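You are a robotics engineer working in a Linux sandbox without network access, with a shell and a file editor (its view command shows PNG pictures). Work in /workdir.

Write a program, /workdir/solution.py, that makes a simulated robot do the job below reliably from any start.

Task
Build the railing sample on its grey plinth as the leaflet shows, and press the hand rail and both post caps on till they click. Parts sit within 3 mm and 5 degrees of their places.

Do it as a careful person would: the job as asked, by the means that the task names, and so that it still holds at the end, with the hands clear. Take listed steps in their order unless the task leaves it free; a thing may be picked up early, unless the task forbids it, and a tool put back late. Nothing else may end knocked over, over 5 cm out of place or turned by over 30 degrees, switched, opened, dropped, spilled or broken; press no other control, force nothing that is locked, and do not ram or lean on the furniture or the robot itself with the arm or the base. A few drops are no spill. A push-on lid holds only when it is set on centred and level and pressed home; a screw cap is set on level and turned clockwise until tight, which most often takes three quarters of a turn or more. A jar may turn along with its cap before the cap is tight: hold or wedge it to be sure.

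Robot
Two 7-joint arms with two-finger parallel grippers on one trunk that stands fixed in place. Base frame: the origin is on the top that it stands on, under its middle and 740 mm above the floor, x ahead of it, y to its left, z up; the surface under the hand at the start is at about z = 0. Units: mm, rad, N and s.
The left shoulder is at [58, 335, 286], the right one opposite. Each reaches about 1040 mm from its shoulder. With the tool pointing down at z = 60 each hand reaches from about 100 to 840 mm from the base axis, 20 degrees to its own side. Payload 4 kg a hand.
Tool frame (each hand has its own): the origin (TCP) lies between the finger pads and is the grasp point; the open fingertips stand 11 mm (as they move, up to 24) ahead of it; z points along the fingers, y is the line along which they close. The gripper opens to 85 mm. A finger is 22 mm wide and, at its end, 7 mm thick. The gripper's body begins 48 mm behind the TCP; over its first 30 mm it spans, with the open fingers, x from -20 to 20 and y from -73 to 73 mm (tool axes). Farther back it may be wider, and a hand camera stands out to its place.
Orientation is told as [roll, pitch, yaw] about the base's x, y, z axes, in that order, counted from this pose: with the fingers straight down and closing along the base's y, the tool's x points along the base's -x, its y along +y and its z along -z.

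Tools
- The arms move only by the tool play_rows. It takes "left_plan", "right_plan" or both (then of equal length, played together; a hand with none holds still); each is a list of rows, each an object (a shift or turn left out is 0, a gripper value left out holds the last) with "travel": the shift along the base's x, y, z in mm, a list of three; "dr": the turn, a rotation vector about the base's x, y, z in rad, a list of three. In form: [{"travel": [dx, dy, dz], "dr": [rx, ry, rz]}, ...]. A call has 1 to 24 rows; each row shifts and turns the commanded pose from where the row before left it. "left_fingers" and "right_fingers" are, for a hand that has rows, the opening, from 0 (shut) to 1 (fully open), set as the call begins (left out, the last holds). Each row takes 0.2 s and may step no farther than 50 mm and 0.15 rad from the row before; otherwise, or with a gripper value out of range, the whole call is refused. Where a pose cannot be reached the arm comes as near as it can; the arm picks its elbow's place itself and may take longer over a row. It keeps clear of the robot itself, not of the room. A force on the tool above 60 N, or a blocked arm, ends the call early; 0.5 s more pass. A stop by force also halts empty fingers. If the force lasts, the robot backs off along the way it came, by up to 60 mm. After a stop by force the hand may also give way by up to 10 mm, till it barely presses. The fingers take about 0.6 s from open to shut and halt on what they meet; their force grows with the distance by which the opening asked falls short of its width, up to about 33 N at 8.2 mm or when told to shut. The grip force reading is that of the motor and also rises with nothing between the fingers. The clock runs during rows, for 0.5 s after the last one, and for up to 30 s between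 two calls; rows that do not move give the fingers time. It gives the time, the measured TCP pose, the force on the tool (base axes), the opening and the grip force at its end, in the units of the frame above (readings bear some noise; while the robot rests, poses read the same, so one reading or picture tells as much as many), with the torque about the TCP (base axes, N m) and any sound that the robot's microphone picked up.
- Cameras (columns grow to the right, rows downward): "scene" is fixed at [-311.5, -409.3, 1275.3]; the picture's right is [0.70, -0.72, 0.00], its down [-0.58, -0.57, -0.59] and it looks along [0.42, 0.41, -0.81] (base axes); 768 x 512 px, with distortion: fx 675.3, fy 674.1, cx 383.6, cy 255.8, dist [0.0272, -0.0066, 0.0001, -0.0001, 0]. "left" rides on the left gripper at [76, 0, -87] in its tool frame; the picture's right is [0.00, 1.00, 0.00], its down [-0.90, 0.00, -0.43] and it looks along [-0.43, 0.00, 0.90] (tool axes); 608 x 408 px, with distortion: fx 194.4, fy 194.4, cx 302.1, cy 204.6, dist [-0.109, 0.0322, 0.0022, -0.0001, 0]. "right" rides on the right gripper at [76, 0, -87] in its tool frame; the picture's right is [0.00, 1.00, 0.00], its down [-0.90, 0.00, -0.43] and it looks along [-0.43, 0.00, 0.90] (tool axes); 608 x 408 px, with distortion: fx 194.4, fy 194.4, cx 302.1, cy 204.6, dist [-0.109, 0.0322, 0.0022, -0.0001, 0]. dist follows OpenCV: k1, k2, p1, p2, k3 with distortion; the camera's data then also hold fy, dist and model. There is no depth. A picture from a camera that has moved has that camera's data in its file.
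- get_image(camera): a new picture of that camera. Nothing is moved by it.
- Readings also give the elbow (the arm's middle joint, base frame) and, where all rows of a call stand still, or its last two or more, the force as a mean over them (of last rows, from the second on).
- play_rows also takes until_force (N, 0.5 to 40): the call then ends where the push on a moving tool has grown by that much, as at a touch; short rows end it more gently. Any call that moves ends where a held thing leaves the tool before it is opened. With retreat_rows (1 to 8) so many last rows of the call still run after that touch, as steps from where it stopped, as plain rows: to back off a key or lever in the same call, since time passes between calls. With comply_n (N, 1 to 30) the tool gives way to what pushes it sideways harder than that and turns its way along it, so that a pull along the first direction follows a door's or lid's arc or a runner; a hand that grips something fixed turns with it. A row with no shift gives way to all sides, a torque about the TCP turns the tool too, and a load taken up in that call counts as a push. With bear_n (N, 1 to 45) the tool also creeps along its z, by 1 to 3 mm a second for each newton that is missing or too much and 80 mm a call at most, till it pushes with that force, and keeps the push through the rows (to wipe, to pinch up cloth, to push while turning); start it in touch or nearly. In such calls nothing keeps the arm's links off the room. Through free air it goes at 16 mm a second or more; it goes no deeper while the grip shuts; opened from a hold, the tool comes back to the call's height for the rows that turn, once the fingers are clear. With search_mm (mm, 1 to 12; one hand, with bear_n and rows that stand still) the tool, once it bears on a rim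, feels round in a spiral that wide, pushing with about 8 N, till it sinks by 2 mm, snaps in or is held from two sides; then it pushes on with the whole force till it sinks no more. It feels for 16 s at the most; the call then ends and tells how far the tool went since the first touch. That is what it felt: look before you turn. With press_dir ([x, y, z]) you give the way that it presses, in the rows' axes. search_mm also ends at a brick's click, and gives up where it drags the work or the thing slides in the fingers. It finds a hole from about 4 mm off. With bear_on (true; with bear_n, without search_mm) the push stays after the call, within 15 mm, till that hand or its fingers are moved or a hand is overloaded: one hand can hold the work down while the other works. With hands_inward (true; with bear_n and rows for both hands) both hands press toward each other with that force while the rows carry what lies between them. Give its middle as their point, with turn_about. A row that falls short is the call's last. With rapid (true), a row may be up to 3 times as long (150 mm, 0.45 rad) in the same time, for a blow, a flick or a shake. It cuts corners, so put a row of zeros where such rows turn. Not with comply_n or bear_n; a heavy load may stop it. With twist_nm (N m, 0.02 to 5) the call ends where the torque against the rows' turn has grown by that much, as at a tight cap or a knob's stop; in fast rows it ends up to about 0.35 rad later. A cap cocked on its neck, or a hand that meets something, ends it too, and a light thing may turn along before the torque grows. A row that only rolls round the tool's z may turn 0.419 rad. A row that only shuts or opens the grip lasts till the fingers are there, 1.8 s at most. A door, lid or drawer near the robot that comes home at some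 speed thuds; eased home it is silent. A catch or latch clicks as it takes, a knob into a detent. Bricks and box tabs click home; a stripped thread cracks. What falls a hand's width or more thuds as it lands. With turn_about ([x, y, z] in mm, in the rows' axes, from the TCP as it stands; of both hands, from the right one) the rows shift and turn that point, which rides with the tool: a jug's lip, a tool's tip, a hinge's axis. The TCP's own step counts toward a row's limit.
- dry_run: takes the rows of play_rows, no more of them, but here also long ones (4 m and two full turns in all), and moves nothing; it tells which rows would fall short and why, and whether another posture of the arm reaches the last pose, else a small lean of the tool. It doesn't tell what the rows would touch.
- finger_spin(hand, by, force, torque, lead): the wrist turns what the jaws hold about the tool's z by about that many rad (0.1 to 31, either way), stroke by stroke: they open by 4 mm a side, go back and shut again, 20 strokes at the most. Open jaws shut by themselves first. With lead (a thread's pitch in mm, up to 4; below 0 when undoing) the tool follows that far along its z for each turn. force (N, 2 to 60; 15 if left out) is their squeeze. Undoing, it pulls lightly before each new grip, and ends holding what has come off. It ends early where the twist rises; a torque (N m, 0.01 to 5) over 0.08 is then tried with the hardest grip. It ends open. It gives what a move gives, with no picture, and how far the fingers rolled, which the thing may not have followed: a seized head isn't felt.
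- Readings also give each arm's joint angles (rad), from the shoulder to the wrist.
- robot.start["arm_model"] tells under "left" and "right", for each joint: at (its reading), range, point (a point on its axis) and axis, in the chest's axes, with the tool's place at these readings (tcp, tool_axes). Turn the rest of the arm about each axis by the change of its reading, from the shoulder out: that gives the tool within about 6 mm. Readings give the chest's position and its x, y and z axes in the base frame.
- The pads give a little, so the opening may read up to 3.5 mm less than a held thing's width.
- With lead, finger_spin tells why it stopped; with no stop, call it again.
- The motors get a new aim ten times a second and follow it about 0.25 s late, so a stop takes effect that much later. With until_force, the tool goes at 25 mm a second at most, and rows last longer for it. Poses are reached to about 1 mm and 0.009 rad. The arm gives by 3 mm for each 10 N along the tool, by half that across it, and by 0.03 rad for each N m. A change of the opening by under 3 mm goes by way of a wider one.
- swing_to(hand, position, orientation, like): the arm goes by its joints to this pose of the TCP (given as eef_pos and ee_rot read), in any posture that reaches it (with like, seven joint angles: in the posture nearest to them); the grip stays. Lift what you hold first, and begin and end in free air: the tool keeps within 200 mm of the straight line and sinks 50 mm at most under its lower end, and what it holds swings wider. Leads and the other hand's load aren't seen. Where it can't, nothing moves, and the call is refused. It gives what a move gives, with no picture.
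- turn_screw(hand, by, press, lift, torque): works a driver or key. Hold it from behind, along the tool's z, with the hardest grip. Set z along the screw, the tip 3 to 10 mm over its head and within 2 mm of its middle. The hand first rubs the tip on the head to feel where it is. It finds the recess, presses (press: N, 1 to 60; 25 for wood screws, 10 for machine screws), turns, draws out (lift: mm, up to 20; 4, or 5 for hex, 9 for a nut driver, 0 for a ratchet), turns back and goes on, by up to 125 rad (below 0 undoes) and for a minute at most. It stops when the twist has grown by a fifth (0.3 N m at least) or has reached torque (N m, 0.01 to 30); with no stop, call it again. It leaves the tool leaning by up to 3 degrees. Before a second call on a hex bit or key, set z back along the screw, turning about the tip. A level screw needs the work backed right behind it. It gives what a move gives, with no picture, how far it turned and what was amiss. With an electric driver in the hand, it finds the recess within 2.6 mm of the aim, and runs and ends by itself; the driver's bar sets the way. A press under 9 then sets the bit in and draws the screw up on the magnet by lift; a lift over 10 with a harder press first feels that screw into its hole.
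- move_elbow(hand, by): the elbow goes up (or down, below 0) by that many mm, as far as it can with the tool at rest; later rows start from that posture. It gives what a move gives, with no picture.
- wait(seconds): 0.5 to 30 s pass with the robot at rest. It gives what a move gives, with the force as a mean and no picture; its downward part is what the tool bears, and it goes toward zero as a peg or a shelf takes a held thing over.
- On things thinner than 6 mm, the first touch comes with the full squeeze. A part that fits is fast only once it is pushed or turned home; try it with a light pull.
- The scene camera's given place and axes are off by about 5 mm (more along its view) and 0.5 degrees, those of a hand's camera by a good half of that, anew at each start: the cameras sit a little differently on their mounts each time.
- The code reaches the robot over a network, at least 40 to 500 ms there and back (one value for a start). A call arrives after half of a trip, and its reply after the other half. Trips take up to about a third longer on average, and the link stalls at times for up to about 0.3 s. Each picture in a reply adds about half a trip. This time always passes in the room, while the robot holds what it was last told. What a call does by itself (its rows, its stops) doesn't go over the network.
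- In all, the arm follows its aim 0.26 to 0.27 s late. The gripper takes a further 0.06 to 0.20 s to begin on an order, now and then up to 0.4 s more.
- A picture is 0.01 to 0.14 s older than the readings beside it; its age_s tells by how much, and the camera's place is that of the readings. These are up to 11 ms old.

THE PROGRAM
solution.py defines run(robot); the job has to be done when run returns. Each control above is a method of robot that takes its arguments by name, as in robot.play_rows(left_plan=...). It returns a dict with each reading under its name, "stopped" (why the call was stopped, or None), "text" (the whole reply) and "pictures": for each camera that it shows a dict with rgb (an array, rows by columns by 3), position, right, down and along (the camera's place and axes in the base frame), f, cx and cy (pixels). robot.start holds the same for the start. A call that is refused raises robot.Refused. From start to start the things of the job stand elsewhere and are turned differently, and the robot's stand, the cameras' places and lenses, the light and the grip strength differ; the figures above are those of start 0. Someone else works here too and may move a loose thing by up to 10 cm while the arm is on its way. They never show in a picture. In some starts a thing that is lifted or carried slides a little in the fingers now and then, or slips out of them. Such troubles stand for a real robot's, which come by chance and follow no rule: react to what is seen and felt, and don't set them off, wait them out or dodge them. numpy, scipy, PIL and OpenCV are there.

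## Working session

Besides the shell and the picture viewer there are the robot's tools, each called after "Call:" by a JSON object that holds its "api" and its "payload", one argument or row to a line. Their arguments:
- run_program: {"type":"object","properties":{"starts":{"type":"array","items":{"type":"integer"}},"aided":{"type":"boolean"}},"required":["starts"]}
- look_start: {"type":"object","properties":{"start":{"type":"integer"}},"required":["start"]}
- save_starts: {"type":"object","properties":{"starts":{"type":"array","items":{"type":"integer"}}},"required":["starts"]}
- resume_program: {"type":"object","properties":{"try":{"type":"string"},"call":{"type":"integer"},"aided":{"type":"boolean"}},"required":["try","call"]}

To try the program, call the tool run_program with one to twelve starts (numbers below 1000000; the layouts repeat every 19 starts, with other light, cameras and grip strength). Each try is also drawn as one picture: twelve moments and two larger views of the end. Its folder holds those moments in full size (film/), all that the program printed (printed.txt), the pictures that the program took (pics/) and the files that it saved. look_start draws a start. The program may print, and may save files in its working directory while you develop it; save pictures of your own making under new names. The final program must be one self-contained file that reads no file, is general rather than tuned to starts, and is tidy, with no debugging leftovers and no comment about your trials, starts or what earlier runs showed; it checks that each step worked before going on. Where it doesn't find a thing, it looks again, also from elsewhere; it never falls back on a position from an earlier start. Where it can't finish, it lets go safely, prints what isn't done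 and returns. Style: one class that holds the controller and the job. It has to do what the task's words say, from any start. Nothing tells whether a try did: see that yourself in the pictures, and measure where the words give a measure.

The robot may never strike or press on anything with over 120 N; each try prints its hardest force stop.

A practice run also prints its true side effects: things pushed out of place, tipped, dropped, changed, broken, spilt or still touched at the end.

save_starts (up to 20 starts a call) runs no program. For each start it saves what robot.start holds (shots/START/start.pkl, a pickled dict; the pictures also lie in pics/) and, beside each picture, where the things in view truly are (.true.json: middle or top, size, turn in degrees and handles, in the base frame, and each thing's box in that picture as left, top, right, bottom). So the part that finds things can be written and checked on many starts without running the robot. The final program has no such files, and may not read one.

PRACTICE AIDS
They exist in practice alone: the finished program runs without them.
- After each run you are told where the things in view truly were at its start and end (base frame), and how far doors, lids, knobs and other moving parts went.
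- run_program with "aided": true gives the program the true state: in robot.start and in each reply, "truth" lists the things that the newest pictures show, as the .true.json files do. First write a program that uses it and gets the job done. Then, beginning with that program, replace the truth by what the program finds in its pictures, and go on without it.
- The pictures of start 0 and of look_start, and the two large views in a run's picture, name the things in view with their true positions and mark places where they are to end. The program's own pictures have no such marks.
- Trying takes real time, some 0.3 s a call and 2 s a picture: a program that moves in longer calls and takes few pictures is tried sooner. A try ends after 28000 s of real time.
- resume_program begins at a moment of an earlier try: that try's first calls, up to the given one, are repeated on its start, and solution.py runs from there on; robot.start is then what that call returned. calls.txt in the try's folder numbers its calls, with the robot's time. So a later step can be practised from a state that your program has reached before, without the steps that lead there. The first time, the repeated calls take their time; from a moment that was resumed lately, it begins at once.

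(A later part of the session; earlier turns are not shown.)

Call:
{"api": "run_program", "payload": {
  "starts": [10]
}}

```text
start 10: the program ran to its end; ended at 208 s after 97 calls; force stops 0; side effects: none; picture: runs/008_start10/film.png
truly, at the start (base frame, mm): post skirt middle [130.0, 246.0, 9.0], turned -72.0 degrees; post sleeve middle [495.0, 227.0, 95.0], turned 122.0 degrees; foot block middle [187.0, 164.0, 12.0], turned 46.0 degrees; amber post light middle [301.0, -337.0, 21.0], turned -18.0 degrees; post skirt middle [480.0, -94.0, 9.0], turned -66.0 degrees; post sleeve middle [616.0, 80.0, 95.0], turned -42.0 degrees; foot block middle [214.0, -131.0, 12.0], turned 74.0 degrees; amber post light middle [227.0, 41.0, 21.0], turned 159.0 degrees; thick bottom rail middle [407.0, 425.0, 14.0], turned 0.0 degrees; silver top rail middle [333.0, 523.0, 9.0], turned -14.0 degrees; black baluster middle [382.0, -186.0, 71.0], turned -121.0 degrees; black baluster middle [413.0, -204.0, 71.0], turned -121.0 degrees; black baluster middle [444.0, -223.0, 71.0], turned -121.0 degrees; black baluster middle [475.0, -241.0, 71.0], turned -121.0 degrees; black baluster middle [506.0, -259.0, 71.0], turned -121.0 degrees; black baluster middle [537.0, -278.0, 71.0], turned -121.0 degrees
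truly, at the end (base frame, mm): post skirt middle [388.0, 321.0, 37.0], turned -180.0 degrees; post sleeve middle [495.0, 227.0, 95.0], turned 122.0 degrees; foot block middle [310.0, 173.0, 12.0], turned 1.0 degrees; amber post light middle [301.0, -337.0, 21.0], turned -18.0 degrees; post skirt middle [387.0, 20.0, 37.0], turned 0.0 degrees; post sleeve middle [616.0, 80.0, 95.0], turned -42.0 degrees; foot block middle [214.0, -131.0, 12.0], turned 74.0 degrees; amber post light middle [227.0, 41.0, 21.0], turned 159.0 degrees; thick bottom rail middle [407.0, 425.0, 14.0], turned 0.0 degrees; silver top rail middle [333.0, 523.0, 9.0], turned -14.0 degrees; black baluster middle [382.0, -186.0, 71.0], turned -121.0 degrees; black baluster middle [413.0, -204.0, 71.0], turned -121.0 degrees; black baluster middle [444.0, -223.0, 71.0], turned -121.0 degrees; black baluster middle [475.0, -241.0, 71.0], turned -121.0 degrees; black baluster middle [506.0, -259.0, 71.0], turned -121.0 degrees; black baluster middle [537.0, -278.0, 71.0], turned -121.0 degrees
ERR the right arm was stopped: stopped in row 1 (right hand): the held thing left the tool; the commanded pose is now the measured one
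built 2 cpu 44
```

```bash
cd /workdir && sed -n '/^survey/,$p' runs/008_start10/log.txt | cut -c1-330 | head -90
```

```text
survey [('plinth', [387.2, 170.1], 90.1), ('leaflet', [622.8, 460.4], 0.1), ('hand rail', [260.5, 622.5], 171.6), ('bottom rail', [406.8, 425.4], 0.1), ('top rail', [332.9, 522.5], 165.8), ('rack', [477.8, -237.4], 149.3), ('light', [227.5, 40.4], 69.2), ('light', [301.0, -336.6], 72.7), ('skirt', [481.0, -94.4], 23.9), ('skirt'
PICK #26 skirt right [481.  -94.4   0. ] pitch 0.5 open 72 cpu 42
  #27 95s play_ r right_fingers=0.8470588235294118 d=[0 0 0] n=1 -> [404.2 -76.4 330. ] F [ 0.2  0.8 -0.3] w 71.8 
  #28 99s swing r  -> [471.4 -73.7  96.6] F [-0.5 -0.7  0.8] w 71.8 
  #29 get_image right
   fit skirt True [-0.9  0.6  0. ] [-0.  -0.   0.2] sup 0.72 gaps 0.00 seen 115
  #30 100s play_ r d=[ -0.8   0.4 -34.5] n=3 -> [469.6 -73.8  63.1] F [ 0.1 -0.7  0.3] w 71.8 
  #31 101s play_ r d=[ 1.   0.5 -1. ] n=1 -> [471.7 -72.8  62.1] F [ 0.6 -0.1  1.6] w 71.8 
  #32 102s play_ r d=[-1.1 -0.5  0. ] n=1 -> [471.1 -73.6  62.1] F [ 0.2  0.1 -0.5] w 71.8 
  #33 104s play_ r until_force=6 d=[ -0.5   0.3 -35. ] n=7 -> [468.9 -73.6  26.4] F [-1.5  0.1  0.4] w 71.8 
  #34 105s play_ r d=[1.7 0.3 0.7] n=1 -> [471.3 -73.3  27.3] F [-0.4  0.6  0.3] w 71.8 
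  #35 106s play_ r d=[-0.7  0.  -0.2] n=1 -> [471.3 -73.1  27.2] F [ 0.2 -0.1 -0.6] w 71.8 
  #36 107s play_ r d=[-0.7 -0.2 -0.1] n=1 -> [470.7 -72.8  27.2] F [-1.2  0.8  0.3] w 72.4 
  #37 109s play_ r right_fingers=0.0 d=[0 0 0] n=1 -> [470.7 -73.   27.1] F [ 0.2 -0.3  0. ] w 56.0 
  #38 110s play_ r d=[ 0.  0. 30.] n=4 -> [470.3 -73.1  57.6] F [ 0.1 -0.3 -0.1] w 56.0 
  #39 111s play_ r d=[ 0.4  0.1 39.5] n=2 -> [471.4 -70.9  97.6] F [ 0.  -0.5  1. ] w 56.0 
SET #39 skirt [387.5  20.1  27. ] open 72
  #40 112s swing r  -> [472.2 -72.  158.1] F [ 1.  -0.4 -0.3] w 56.0 
  #41 115s swing r  -> [364.   19.9 170.1] F [ 0.  -0.7 -0.9] w 56.0 
  #42 get_image right
   fit skirt True [-0.5 -0.4  0. ] [-0.2 -0.2 -0.1] sup 0.72 gaps 0.00 seen 117
   fit plinth True [-0.6  0.3 -0.1] [ 0.  -0.1 -0.1] sup 0.84 gaps 0.00 seen 165
  #43 116s play_ r d=[ -0.1  -0.8 -13.4] n=1 -> [363.2  18.9 156.9] F [-0.5  0.6  0. ] w 56.0 
  #44 117s play_ r d=[ 0.7  0.2 -0.2] n=1 -> [363.8  19.6 156.9] F [0.4 0.5 0.3] w 56.0 
  #45 118s play_ r d=[ 0.1 -0.5 -0.2] n=1 -> [364.7  18.8 156.6] F [ 0.3  0.5 -0.8] w 56.0 
  #46 120s play_ r until_force=8 d=[ -0.8   0.3 -16.9] n=9 -> [364.1  19.9 139. ] F [ 0.3 -0.6 -0.2] w 56.0 
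  #47 124s play_ r until_force=8 d=[ -0.2  -0.6 -63.3] n=13 -> [365.6  18.4  75.4] F [-0.9 -0.3 -0.2] w 56.0 
  #48 127s play_ r until_force=8 d=[ -1.8   1.  -29.7] n=15 -> [363.2  20.1  55. ] F [-0.6  0.6  0.3] w 56.0 stopped in row 13 (right hand): the force on the tool changed by as mu
  #49 129s play_ r until_force=15 d=[  0.   0. -15.] n=10 -> [363.   19.9  55. ] F [ 0.1 -0.3  0.5] w 56.0 stopped in row 6 (right hand): the force on the tool changed by as muc
  #50 130s play_ r right_fingers=0.8470588235294118 d=[0 0 0] n=1 -> [363.1  19.9  54.9] F [-0.3  0.7  0.1] w 72.6 
  #51 132s play_ r d=[ 0.  0. 70.] n=6 -> [363.4  19.7 125.3] F [-0.6  0.4 -0.5] w 72.6 
  #52 get_image right
   fit skirt True [-0.8 -0.6 -0.2] [-0.  -0.1  0.2] sup 0.86 gaps 0.00 seen 41
DONE skirt off seat [-0.3  0.2  1.1] [-0.1  0.   0.3] clicked False
PICK #52 skirt right [130.  245.7   0. ] pitch 0.5 open 72 cpu 43
  #53 133s play_ r right_fingers=0.8470588235294118 d=[0 0 0] n=1 -> [363.7  19.6 125. ] F [ 0.3 -0.1 -0.4] w 72.6 
  #54 146s swing r  -> [151.7 252.7 257.5] F [ 0.9 -0.8  0.2] w 72.6 
  #55 149s play_ r d=[   0.    -0.  -160.4] n=11 -> [151.2 252.   95.9] F [-0.5  0.6 -0.3] w 72.6 
  #56 150s play_ r d=[0.5 0.7 1.2] n=1 -> [152.  252.8  97.3] F [-0.4  0.  -0.6] w 72.6 
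  #57 151s play_ r d=[-0.3 -0.1 -0.2] n=1 -> [151.8 252.8  97.1] F [ 0.  -0.5  0.4] w 72.6 
  #58 get_image right
   fit skirt True [0.9 0.3 0. ] [ 0. -0. -0.] sup 0.74 gaps 0.00 seen 114
  #59 152s play_ r d=[  0.7   0.4 -35. ] n=3 -> [152.8 252.8  63.2] F [ 0.5 -0.4  0.2] w 72.6 
  #60 153s play_ r d=[-0.3  0.4 -1.1] n=1 -> [151.5 253.5  61.6] F [0.5 0.7 0. ] w 72.6 
  #61 154s play_ r d=[ 1.  -0.3  0.5] n=1 -> [152.9 252.7  62. ] F [ 0.2  0.3 -0.6] w 72.6 
  #62 156s play_ r until_force=6 d=[ -0.4   0.5 -34.9] n=7 -> [152.8 254.6  26. ] F [ 0.2 -1.3 -0.1] w 72.6 
  #63 157s play_ r d=[-0.3 -1.4  1.1] n=1 -> [152.3 253.7  27.4] F [-0.2 -0.4  0. ] w 72.6 
  #64 158s play_ r d=[ 0.2 -0.5 -0.3] n=1 -> [153.1 253.   27.4] F [ 0.8 -0.4  0.3] w 72.6 
  #65 158s play_ r d=[-0.6  0.2 -0.3] n=1 -> [151.5 253.   27.3] F [ 0.8 -0.4 -0.7] w 72.6 
  #66 160s play_ r right_fingers=0.0 d=[0 0 0] n=1 -> [152.5 252.7  28.3] F [-0.1  0.4  3. ] w 56.0 
  #67 162s play_ r d=[ 0.  0. 30.] n=4 -> [152.6 253.   57.2] F [-0.3  0.7 -0.6] w 56.0 
  #68 164s play_ r d=[ -0.1  -0.3 201.1] n=9 -> [152.4 252.4 257.9] F [ 0.3  0.5 -1. ] w 56.0 
SET #68 skirt [386.9 320.1  27. ] open 72
  #69 169s swing r  -> [387.1 296.3 171.4] F [ 0.1  0.7 -0.3] w 56.0 
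  #70 get_image right
   fit skirt True [-0.7  0.4  0.5] [-0.1  0.8  0.4] sup 0.74 gaps 0.00 seen 117
   fit plinth True [ 0.1 -0.3 -0.1] [ 0.   0.  -0.2] sup 0.83 gaps 0.00 seen 46
  #71 170s play_ r d=[  0.7   0.3 -13. ] n=1 -> [387.8 297.4 158.7] F [-0.4 -0.4 -0.2] w 56.0 
  #72 171s play_ r d=[-0.  -0.8 -0.3] n=1 -> [387.3 296.5 157.5] F [ 0.3  0.2 -0.2] w 56.0 
  #73 172s play_ r d=[0.5 0.1 0.9] n=1 -> [388.3 296.  158.4] F [-0.8  1.5 -0.2] w 56.0 
  #74 174s play_ r until_force=8 d=[ -0.6   0.6 -17. ] n=9 -> [386.5 296.8 141.1] F [ 0.4  0.  -0.8] w 56.0 
  #75 178s play_ r until_force=8 d=[  1.2  -0.  -63.7] n=13 -> [388.3 296.9  77.9] F [ 0.2 -0.8 -0.2] w 56.0 
  #76 181s play_ r until_force=8 d=[ -0.7  -0.1 -30.5] n=16 -> [388.  296.7  58.2] F [-1.5 -1.1  0.6] w 56.0 stopped in row 15 (right hand): the force on the tool changed by as mu
  #77 184s play_ r until_force=15 d=[  0.   0. -15.] n=11 -> [387.8 296.5  56. ] F [-0.4 -0.8  0.2] w 56.0 stopped in row 9 (right hand): the force on the tool changed by as muc
  #78 185s play_ r right_fingers=0.8470588235294118 d=[0 0 0] n=1 -> [388.6 296.3  56. ] F [-0.7 -0.6  0.2] w 72.1 
  #79 187s play_ r d=[ 0.  0. 90.] n=8 -> [389.  297.4 146.1] F [ 0.3 -0.4  0.3] w 72.1 
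  #80 get_image right
   fit skirt True [-0.8  0.9 -0.9] [0.  0.1 0.3] sup 0.81 gaps 0.00 seen 34
DONE skirt off seat [-0.5  0.9 -0.4] [-0.2 -0.1  0.5] clicked False
PICK #80 block right [187.9 163.8  -0. ] pitch 0.0 open 38 cpu 44
  #81 189s play_ r right_fingers=0.4470588235294118 d=[0 0 0] n=1 -> [388.6 297.2 145.9] F [-0.5  0.  -0.1] w 38.2 
  #82 190s swing r  -> [390.  296.4 204.3] F [-0.3 -0.2  0.5] w 38.2 
  #83 192s swing r  -> [187.5 163.5 102. ] F [ 0.4 -1.1 -0.5] w 38.2 
  #84 get_image right
   fit block True [ 0.6 -0.4 -0. ] [-0.  -0.   0.3] sup 0.96 gaps 0.00 seen 33
  #85 194s play_ r d=[  1.2   0.4 -34.7] n=3 -> [189.3 164.3  66.8] F [-0.1  0.4  0.2] w 38.2 
  #86 195s play_ r d=[-0.6 -0.4  0.5] n=1 -> [188.5 163.5  67.7] F [-0.5 -0.4 -0.6] w 38.2 
  #87 196s play_ r d=[ 0.2  0.4 -0.4] n=1 -> [188.3 163.2  67.5] F [ 0.1 -0.3 -0.1] w 38.2 
  #88 198s play_ r until_force=6 d=[  0.4   0.7 -35.2] n=8 -> [188.7 164.7  32.4] F [ 0.  -0.1  0.4] w 38.2 
  #89 199s play_ r d=[-0.  -0.8 -0.1] n=1 -> [187.9 163.9  32.6] F [-0.5  0.3  0.5] w 38.2 
  #90 200s play_ r d=[ 0.8  0.  -0.3] n=1 -> [189.7 164.4  33.4] F [ 0.1  0.4 -0.1] w 38.2 
  #91 200s play_ r d=[-1.  -0.5 -1.1] n=1 -> [187.7 162.9  31.4] F [-0.1 -1.  -0.6] w 38.2 
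  #92 202s play_ r right_fingers=0.0 d=[0 0 0] n=1 -> [187.7 163.   30.5] F [ 0.   1.1 -0.4] w 21.9 
  #93 203s play_ r d=[ 0.  0. 30.] n=4 -> [188.1 163.7  61.2] F [ 0.  -0.5 -1.2] w 21.9 
  #94 204s play_ r d=[-0.4 -0.7 39.3] n=2 -> [188.7 163.1 100.1] F [-0.7  0.6 -0.3] w 21.9 
SET #94 block [387.  114.6  26.7] open 38
  #95 206s swing r  -> [387.4 114.4  85.7] F [-0.5  0.6 -0.2] w 0.0 
  #96 get_image right
   fit block False [0. 0. 0.] [0. 0. 0.] sup 0.20 gaps 0.00 seen 23
   fit plinth True [-0.6 -0.3 -0.2] [ 0. -0. -0.] sup 0.75 gaps 0.00 seen 84
```

```bash
cd /workdir && ls && wc -l src/*.py && cat src/a_head.py src/b_shapes.py
```

```text
__pycache__
base.py
build.py
core.py
devshapes.py
dv.py
ex.py
ex2.py
geo.py
kin0.py
m1.pkl
m1.py
m2.pkl
m2.py
m3.py
m4.pkl
m4.py
mont.py
pics
runs
shots
solution.py
src
src_old
start0
t1.py
t10.py
t11.py
t2.py
t3.py
t4.py
t5.py
t6.py
t7.py
t8.py
t9.py
v
x_dev.py
x_survey.py
   77 src/a_head.py
  202 src/b_shapes.py
  145 src/c_vision.py
  182 src/d_find.py
  100 src/e_arm.py
  165 src/f_motion.py
  123 src/g_seeing.py
   84 src/h_plan.py
   95 src/i_handle.py
 1173 total
"""Build the railing sample on its plinth, in the order of the leaflet.

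Every part is described by a small edge model.  The hand cameras find the parts by fitting these
models to their pictures; the arms then set them on with guarded, force-checked moves.
Lengths are in mm, angles in rad, forces in N, and poses are 4 x 4 matrices in the base frame.
"""
import functools
import heapq
import itertools
import math
from types import SimpleNamespace

import cv2
import numpy as np
from scipy import ndimage
from scipy.spatial.transform import Rotation

UP = np.array([0.0, 0.0, 1.0])
DOWN_AXES = np.diag([-1.0, 1.0, -1.0])
CORNERS = np.array(list(itertools.product((-1, 1), repeat=3)))
HANDS = ("left", "right")
OPEN = 85.0
CELL = 2.5  # the grid on which the table is searched
HOVER = 70.0  # how far over a grasp the hand stops to look
MARGIN = 15.0  # the gap that a moving hand keeps to everything else

# The kit's measures: heights over the table for the plinth, over its own foot for a sleeve.
PLINTH_TOP, POST_FOOT, PIN_TOP, STUB_TOP = 27.0, 29.0, 37.5, 125.0
LOWER_SHELF, UPPER_SHELF, SLEEVE_TOP = 20.0, 136.0, 190.0
POST_X, PIN_X, HOLE_PITCH, RACK_PITCH = 150.0, 55.0, 30.8, 36.0

# How far a pose may be off in a fit: three deviations of shift and three of turn.
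ON_TABLE = np.array([20, 20, 0.01, 1e-4, 1e-4, 0.3])


# ---------------------------------------------------------------------------- poses

def unit(v):
    return v / (np.linalg.norm(v, axis=-1, keepdims=True) + 1e-12)


def turn(rotvec):
    return cv2.Rodrigues(np.asarray(rotvec, float))[0]


def turn_between(a, b):
    """The rotation vector, in the outer frame, that turns pose a to pose b."""
    return Rotation.from_matrix(b[:3, :3] @ a[:3, :3].T).as_rotvec()


def pose(place=(0, 0, 0), axes=None, yaw=0.0):
    out = np.eye(4)
    out[:3, :3] = turn(UP * yaw) if axes is None else axes
    out[:3, 3] = place
    return out


def inverse(p):
    return pose(-p[:3, :3].T @ p[:3, 3], p[:3, :3].T)


def apply(p, points):
    return np.asarray(points, float) @ p[:3, :3].T + p[:3, 3]


def nudged(p, shift=(0, 0, 0), rotvec=(0, 0, 0)):
    """The pose shifted, and turned about its own origin, along the outer frame's axes."""
    return pose(p[:3, 3] + shift, turn(rotvec) @ p[:3, :3])


def yaw_of(p):
    return math.atan2(p[1, 0], p[0, 0])


def wrap(angle, period=2 * math.pi):
    return (angle + period / 2) % period - period / 2


# ---------------------------------------------------------------------------- models of the parts

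def loft(levels, at=(0, 0), sides=4, hole=False, rings=None, upright=True):
    """Edges of an upright solid, or hole, given by its levels (z, half length, half width).

    An edge is (start, end, normal of one face, normal of the other, whether the surface is smooth there).
    """
    angles = (np.arange(sides) + 0.5) * 2 * math.pi / sides
    corners = np.c_[np.cos(angles), np.sin(angles)] * (math.sqrt(2) if sides == 4 else 1)
    loops = [np.c_[corners * (hx, hy) + at, np.full(sides, z)] for z, hx, hy in levels]
    walls = [unit(np.cross(np.roll(a, -1, 0) - a, b - a)) * (-1 if hole else 1) for a, b in zip(loops, loops[1:])]
    faces = [np.tile(-UP, (sides, 1))] + walls + [np.tile(UP, (sides, 1))]
    edges = [(loops[k][i], loops[k][(i + 1) % sides], faces[k][i], faces[k + 1][i], False)
             for k in (range(len(loops)) if rings is None else rings) for i in range(sides)]
    if upright and not hole:
        edges += [(loops[k][i], loops[k + 1][i], wall[i - 1], wall[i], sides > 4)
                  for k, wall in enumerate(walls) for i in range(sides)]
    return edges


def slab(z0, z1, hx, hy=None, at=(0, 0)):
    """A box as a row of middle, half sizes and axes."""
    return [at[0], at[1], (z0 + z1) / 2, hx, hx if hy is None else hy, (z1 - z0) / 2, 1, 0, 0, 0, 1, 0, 0, 0, 1]


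def placed(boxes, at):
    boxes = np.asarray(boxes, float)
    return np.c_[apply(at, boxes[:, :3]), boxes[:, 3:6], (at[:3, :3] @ boxes[:, 6:].reshape(-1, 3, 3)).reshape(-1, 9)]


def grown(boxes, by):
    return boxes + np.r_[0, 0, 0, by, by, by, np.zeros(9)]


def block(z0, z1, hx, hy=None, **more):
    hy = hx if hy is None else hy
    return loft([(z0, hx, hy), (z1, hx, hy)], **more)


def bore(z0, z1, radius, x=0.0, rings=(1,)):
    return block(z0, z1, radius, at=(x, 0), sides=12, hole=True, rings=rings)


def tube_walls(height, outer, inner):
    mid, half = (outer + inner) / 2, (outer - inner) / 2
    return [slab(0, height, *sizes, at=at) for s in (-1, 1)
            for sizes, at in (((half, outer), (s * mid, 0)), ((outer, half), (0, s * mid)))]


def make_shape(edges, boxes, spacing, turns):
    """Points along the edges, the boxes that fill the part, and how many turns about z leave it alike."""
    points, tangents, normals, smooth, lengths = [], [], [], [], []
    for a, b, n1, n2, is_smooth in edges:
        length = np.linalg.norm(b - a)
        count = max(1, round(length / spacing))
        trim = min(1.0, length / 4)
        for s in trim + (np.arange(count) + 0.5) / count * (length - 2 * trim):
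            points.append(a + (b - a) * s / length)
            tangents.append((b - a) / length)
            normals.append((n1, n2))
            smooth.append(is_smooth)
            lengths.append(length / count)
    boxes = np.array(boxes, float)
    inner = np.vstack([box[:3] + CORNERS / 2 * box[3:6] @ box[6:].reshape(3, 3).T for box in boxes])
    return SimpleNamespace(points=np.array(points), tangents=np.array(tangents), normals=np.array(normals),
                           smooth=np.array(smooth), lengths=np.array(lengths), boxes=boxes, inner=inner, turns=turns)


def plinth_shape():
    edges, boxes = block(0, PLINTH_TOP, 199.4, 49.4), [slab(0, PLINTH_TOP, 199.4, 49.4)]
    for side in (-1, 1):
        post, pin = (side * POST_X, 0), (side * PIN_X, 0)
        edges += loft([(POST_FOOT, 17.3, 17.3), (119.4, 17.3, 17.3), (STUB_TOP, 13.6, 13.6)], at=post)
        edges += block(PLINTH_TOP, POST_FOOT, 20.8, at=post, upright=False)
        edges += loft([(PLINTH_TOP, 3.5, 3.5), (PIN_TOP - 2, 3.5, 3.5), (PIN_TOP, 1.9, 1.9)], at=pin, sides=12)
        boxes += [slab(PLINTH_TOP, 119.4, 17.3, at=post), slab(119.4, STUB_TOP, 13.6, at=post),
                  slab(PLINTH_TOP, PIN_TOP, 2.4, at=pin)]
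    return make_shape(edges, boxes, 6, 2)


def sleeve_shape():
    edges = block(0, SLEEVE_TOP, 21.9) + block(0, SLEEVE_TOP, 18.15, hole=True, rings=(1,))
    boxes = tube_walls(SLEEVE_TOP, 21.9, 18.15)
    for shelf in (LOWER_SHELF, UPPER_SHELF):
        edges += block(shelf - 4, shelf + 12, 7, 18, at=(29, 0), rings=(0,))
        boxes += [slab(shelf - 4, shelf, 7, 18, at=(29, 0))]
        boxes += [slab(shelf, shelf + 12, 7, 1.2, at=(29, side * 16.8)) for side in (-1, 1)]
    return make_shape(edges, boxes, 5, 1)


def rail_shape(height):
    holes = [edge for k in range(-3, 4) for edge in bore(0, height, 7.7, k * HOLE_PITCH)]
    return make_shape(block(0, height, 127, 14) + holes, [slab(0, height, 127, 14)], 6, 2)


def part_shapes():
    card = pose((0, 0, 135), turn((0, -math.pi / 3, 0)))
    card_edges = [(apply(card, a), apply(card, b), card[:3, :3] @ n1, card[:3, :3] @ n2, False)
                  for a, b, n1, n2, _ in block(-2, 0, 150, 210, rings=(1,), upright=False)]
    return {
        "plinth": plinth_shape(),
        "leaflet": make_shape(card_edges, placed([slab(-160, 0, 150, 210)], card), 12, 1),
        "rack": make_shape(block(0, 30, 128.2, 25.6), [slab(0, 30, 128.2, 25.6)], 6, 2),
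        "sleeve": sleeve_shape(),
        "bottom rail": rail_shape(27),
        "top rail": rail_shape(18),
        "hand rail": make_shape(block(14, 21.2, 126, 21.5) + block(0, 14, 112, 17.5, rings=(0,)),
                                [slab(14, 21.2, 126, 21.5), slab(0, 14, 112, 17.5)], 6, 2),
        "light": make_shape(block(0, 13.2, 17.2, rings=(0,)) + block(13.2, 33.6, 21.8) + block(33.6, 40.5, 12.3),
                            [slab(0, 13.2, 17.2), slab(13.2, 33.6, 21.8), slab(33.6, 40.5, 12.3)], 4, 4),
        "cap": make_shape(loft([(0, 26.9, 26.9), (13.5, 26.9, 26.9), (25.5, 4.2, 4.2)]),
                          [slab(0, 13.5, 26.9), slab(13.5, 19.5, 15), slab(19.5, 25.5, 4.2)], 4, 4),
        "skirt": make_shape(block(0, 18, 27.9) + block(0, 18, 22.9, hole=True), tube_walls(18, 27.9, 22.9), 4, 4),
        "block": make_shape(block(0, 24, 11) + bore(0, 24, 4.3, rings=(0, 1)), [slab(0, 24, 11)], 3, 4),
        "baluster": make_shape(loft([(0, 4.8, 4.8), (3, 6.9, 6.9), (123, 6.9, 6.9), (126, 4.8, 4.8)], sides=16),
                               [slab(0, 124, 6.4, 2.6), slab(0, 124, 2.6, 6.4), slab(0, 126, 4.8)], 6, 12),
    }


SHAPES = part_shapes()


def finger_reach(opening):
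    """How far the fingertips stand ahead of the TCP."""
    return math.sqrt(57.5 ** 2 - (opening / 2 - 5.5) ** 2) - 33


def finger_boxes(opening):
    """The fingers and their links in the tool's frame."""
    tip, gap = finger_reach(opening), opening / 2
    boxes = [slab(-95, tip - 58, 20, 62 + 11 * opening / 85)]
    for back, front, thick, wide in ((14, 0, 8, 11), (28, 14, 11, 11), (38, 28, 17, 13), (58, 38, 31, 19)):
        boxes += [slab(tip - back, tip - front, wide, thick / 2, at=(0, s * (gap + thick / 2))) for s in (-1, 1)]
    return np.array(boxes)


# How many there are of each, and its colour in a picture in which the table reads 100, 100, 100.
KIT = {"plinth": (1, (133, 112, 117)), "leaflet": (1, (195, 166, 176)), "hand rail": (1, (83, 52, 43)),
       "bottom rail": (1, (164, 140, 147)), "top rail": (1, (101, 88, 93)), "rack": (1, (140, 101, 77)),
       "sleeve": (2, (150, 126, 126)), "light": (2, (123, 100, 89)), "skirt": (2, (172, 150, 160)),
       "cap": (2, (228, 195, 206)), "block": (2, (196, 170, 182)), "baluster": (7, (45, 38, 38))}


def new_thing(kind, at):
    return SimpleNamespace(kind=kind, shape=SHAPES[kind], pose=at, doubt=ON_TABLE, doubt_axes=np.eye(3), built=False)


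def boxes_of(things):
    return np.vstack([np.zeros((0, 15))] + [placed(thing.shape.boxes, thing.pose) for thing in things])


# How each part is held: the width between the fingers, and how low on the part the fingertips may reach.
HOLDS = {"skirt": (56, 4), "block": (22, 8), "sleeve": (44, 158), "bottom rail": (28, 7), "baluster": (14, 104),
         "top rail": (28, 3), "hand rail": (43, 5), "light": (44, 16), "cap": (54, 2.5)}

# The leaflet's steps: the part, what it is set on, its seats there (x, z, yaw), and how far it slides on.
STEPS = [("skirt", "plinth", [(-POST_X, PLINTH_TOP, 0), (POST_X, PLINTH_TOP, 0)], STUB_TOP - PLINTH_TOP),
         ("block", "plinth", [(-PIN_X, PLINTH_TOP, 0), (PIN_X, PLINTH_TOP, 0)], PIN_TOP - PLINTH_TOP),
         ("sleeve", "plinth", [(-POST_X, POST_FOOT, 0), (POST_X, POST_FOOT, math.pi)], STUB_TOP - POST_FOOT),
         ("bottom rail", "plinth", [(0, POST_FOOT + LOWER_SHELF, 0)], 13),
         ("baluster", "bottom rail", [(k * HOLE_PITCH, 6, 0) for k in range(-3, 4)], 21),
         ("top rail", "bottom rail", [(0, UPPER_SHELF - LOWER_SHELF, 0)], 18),
         ("hand rail", "top rail", [(0, 4, 0)], 14),
         ("light", "sleeve", [(0, SLEEVE_TOP - 13.2, 0)], 13.2),
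         ("cap", "light", [(0, 33.6, 0)], 7)]


def grasp_pose(kind, yaw, pitch, offset):
    """The tool's pose in the part's frame, pitched about the line on which the fingers close."""
    width, lowest = HOLDS[kind]
    axes = turn((0, pitch, 0)) @ DOWN_AXES
    tip = np.array([offset + 6 * axes[0, 2], 0, lowest + 11 * abs(math.sin(pitch))])
    return pose(yaw=yaw) @ pose(tip - finger_reach(width - 2) * axes[:, 2], axes)


def grasp_styles(kind):
    """The ways to hold a part, as (cost, pitch, offset); a positive pitch raises the camera's side."""
    styles = [(pitch, 0) for pitch in (0, 0.2, 0.4, 0.6, 0.8)]
    if kind == "skirt":
        styles += [(0.5, 16), (0.6, 12), (0.7, 7)]
    if "rail" in kind:
        styles += [(pitch, offset) for pitch in (0, 0.3) for offset in (-50, -25, 25, 50)]
    return sorted({(pitch * (6 - side) + abs(offset) / 20, side * pitch, side * offset)
                   for pitch, offset in styles for side in (1, -1)})


def way_in(kind, travel):
    """The part's poses, relative to its seat, from clear above it to the seat itself."""
    if kind == "bottom rail":
        return [pose((0, 0, 175), yaw=0.4), pose((0, 0, 25), yaw=0.4), pose((0, 0, 25)), pose()]
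    return [pose((0, 0, travel + 18)), pose()]


def poses_between(poses, step):
    """Poses along the straight lines that join these."""
    out = [poses[0]]
    for a, b in zip(poses, poses[1:]):
        shift, spin = b[:3, 3] - a[:3, 3], turn_between(a, b)
        count = int(max(np.linalg.norm(shift), 100 * np.linalg.norm(spin)) / step) + 1
        out += [nudged(a, shift * k / count, spin * k / count) for k in range(1, count + 1)]
    return out
```

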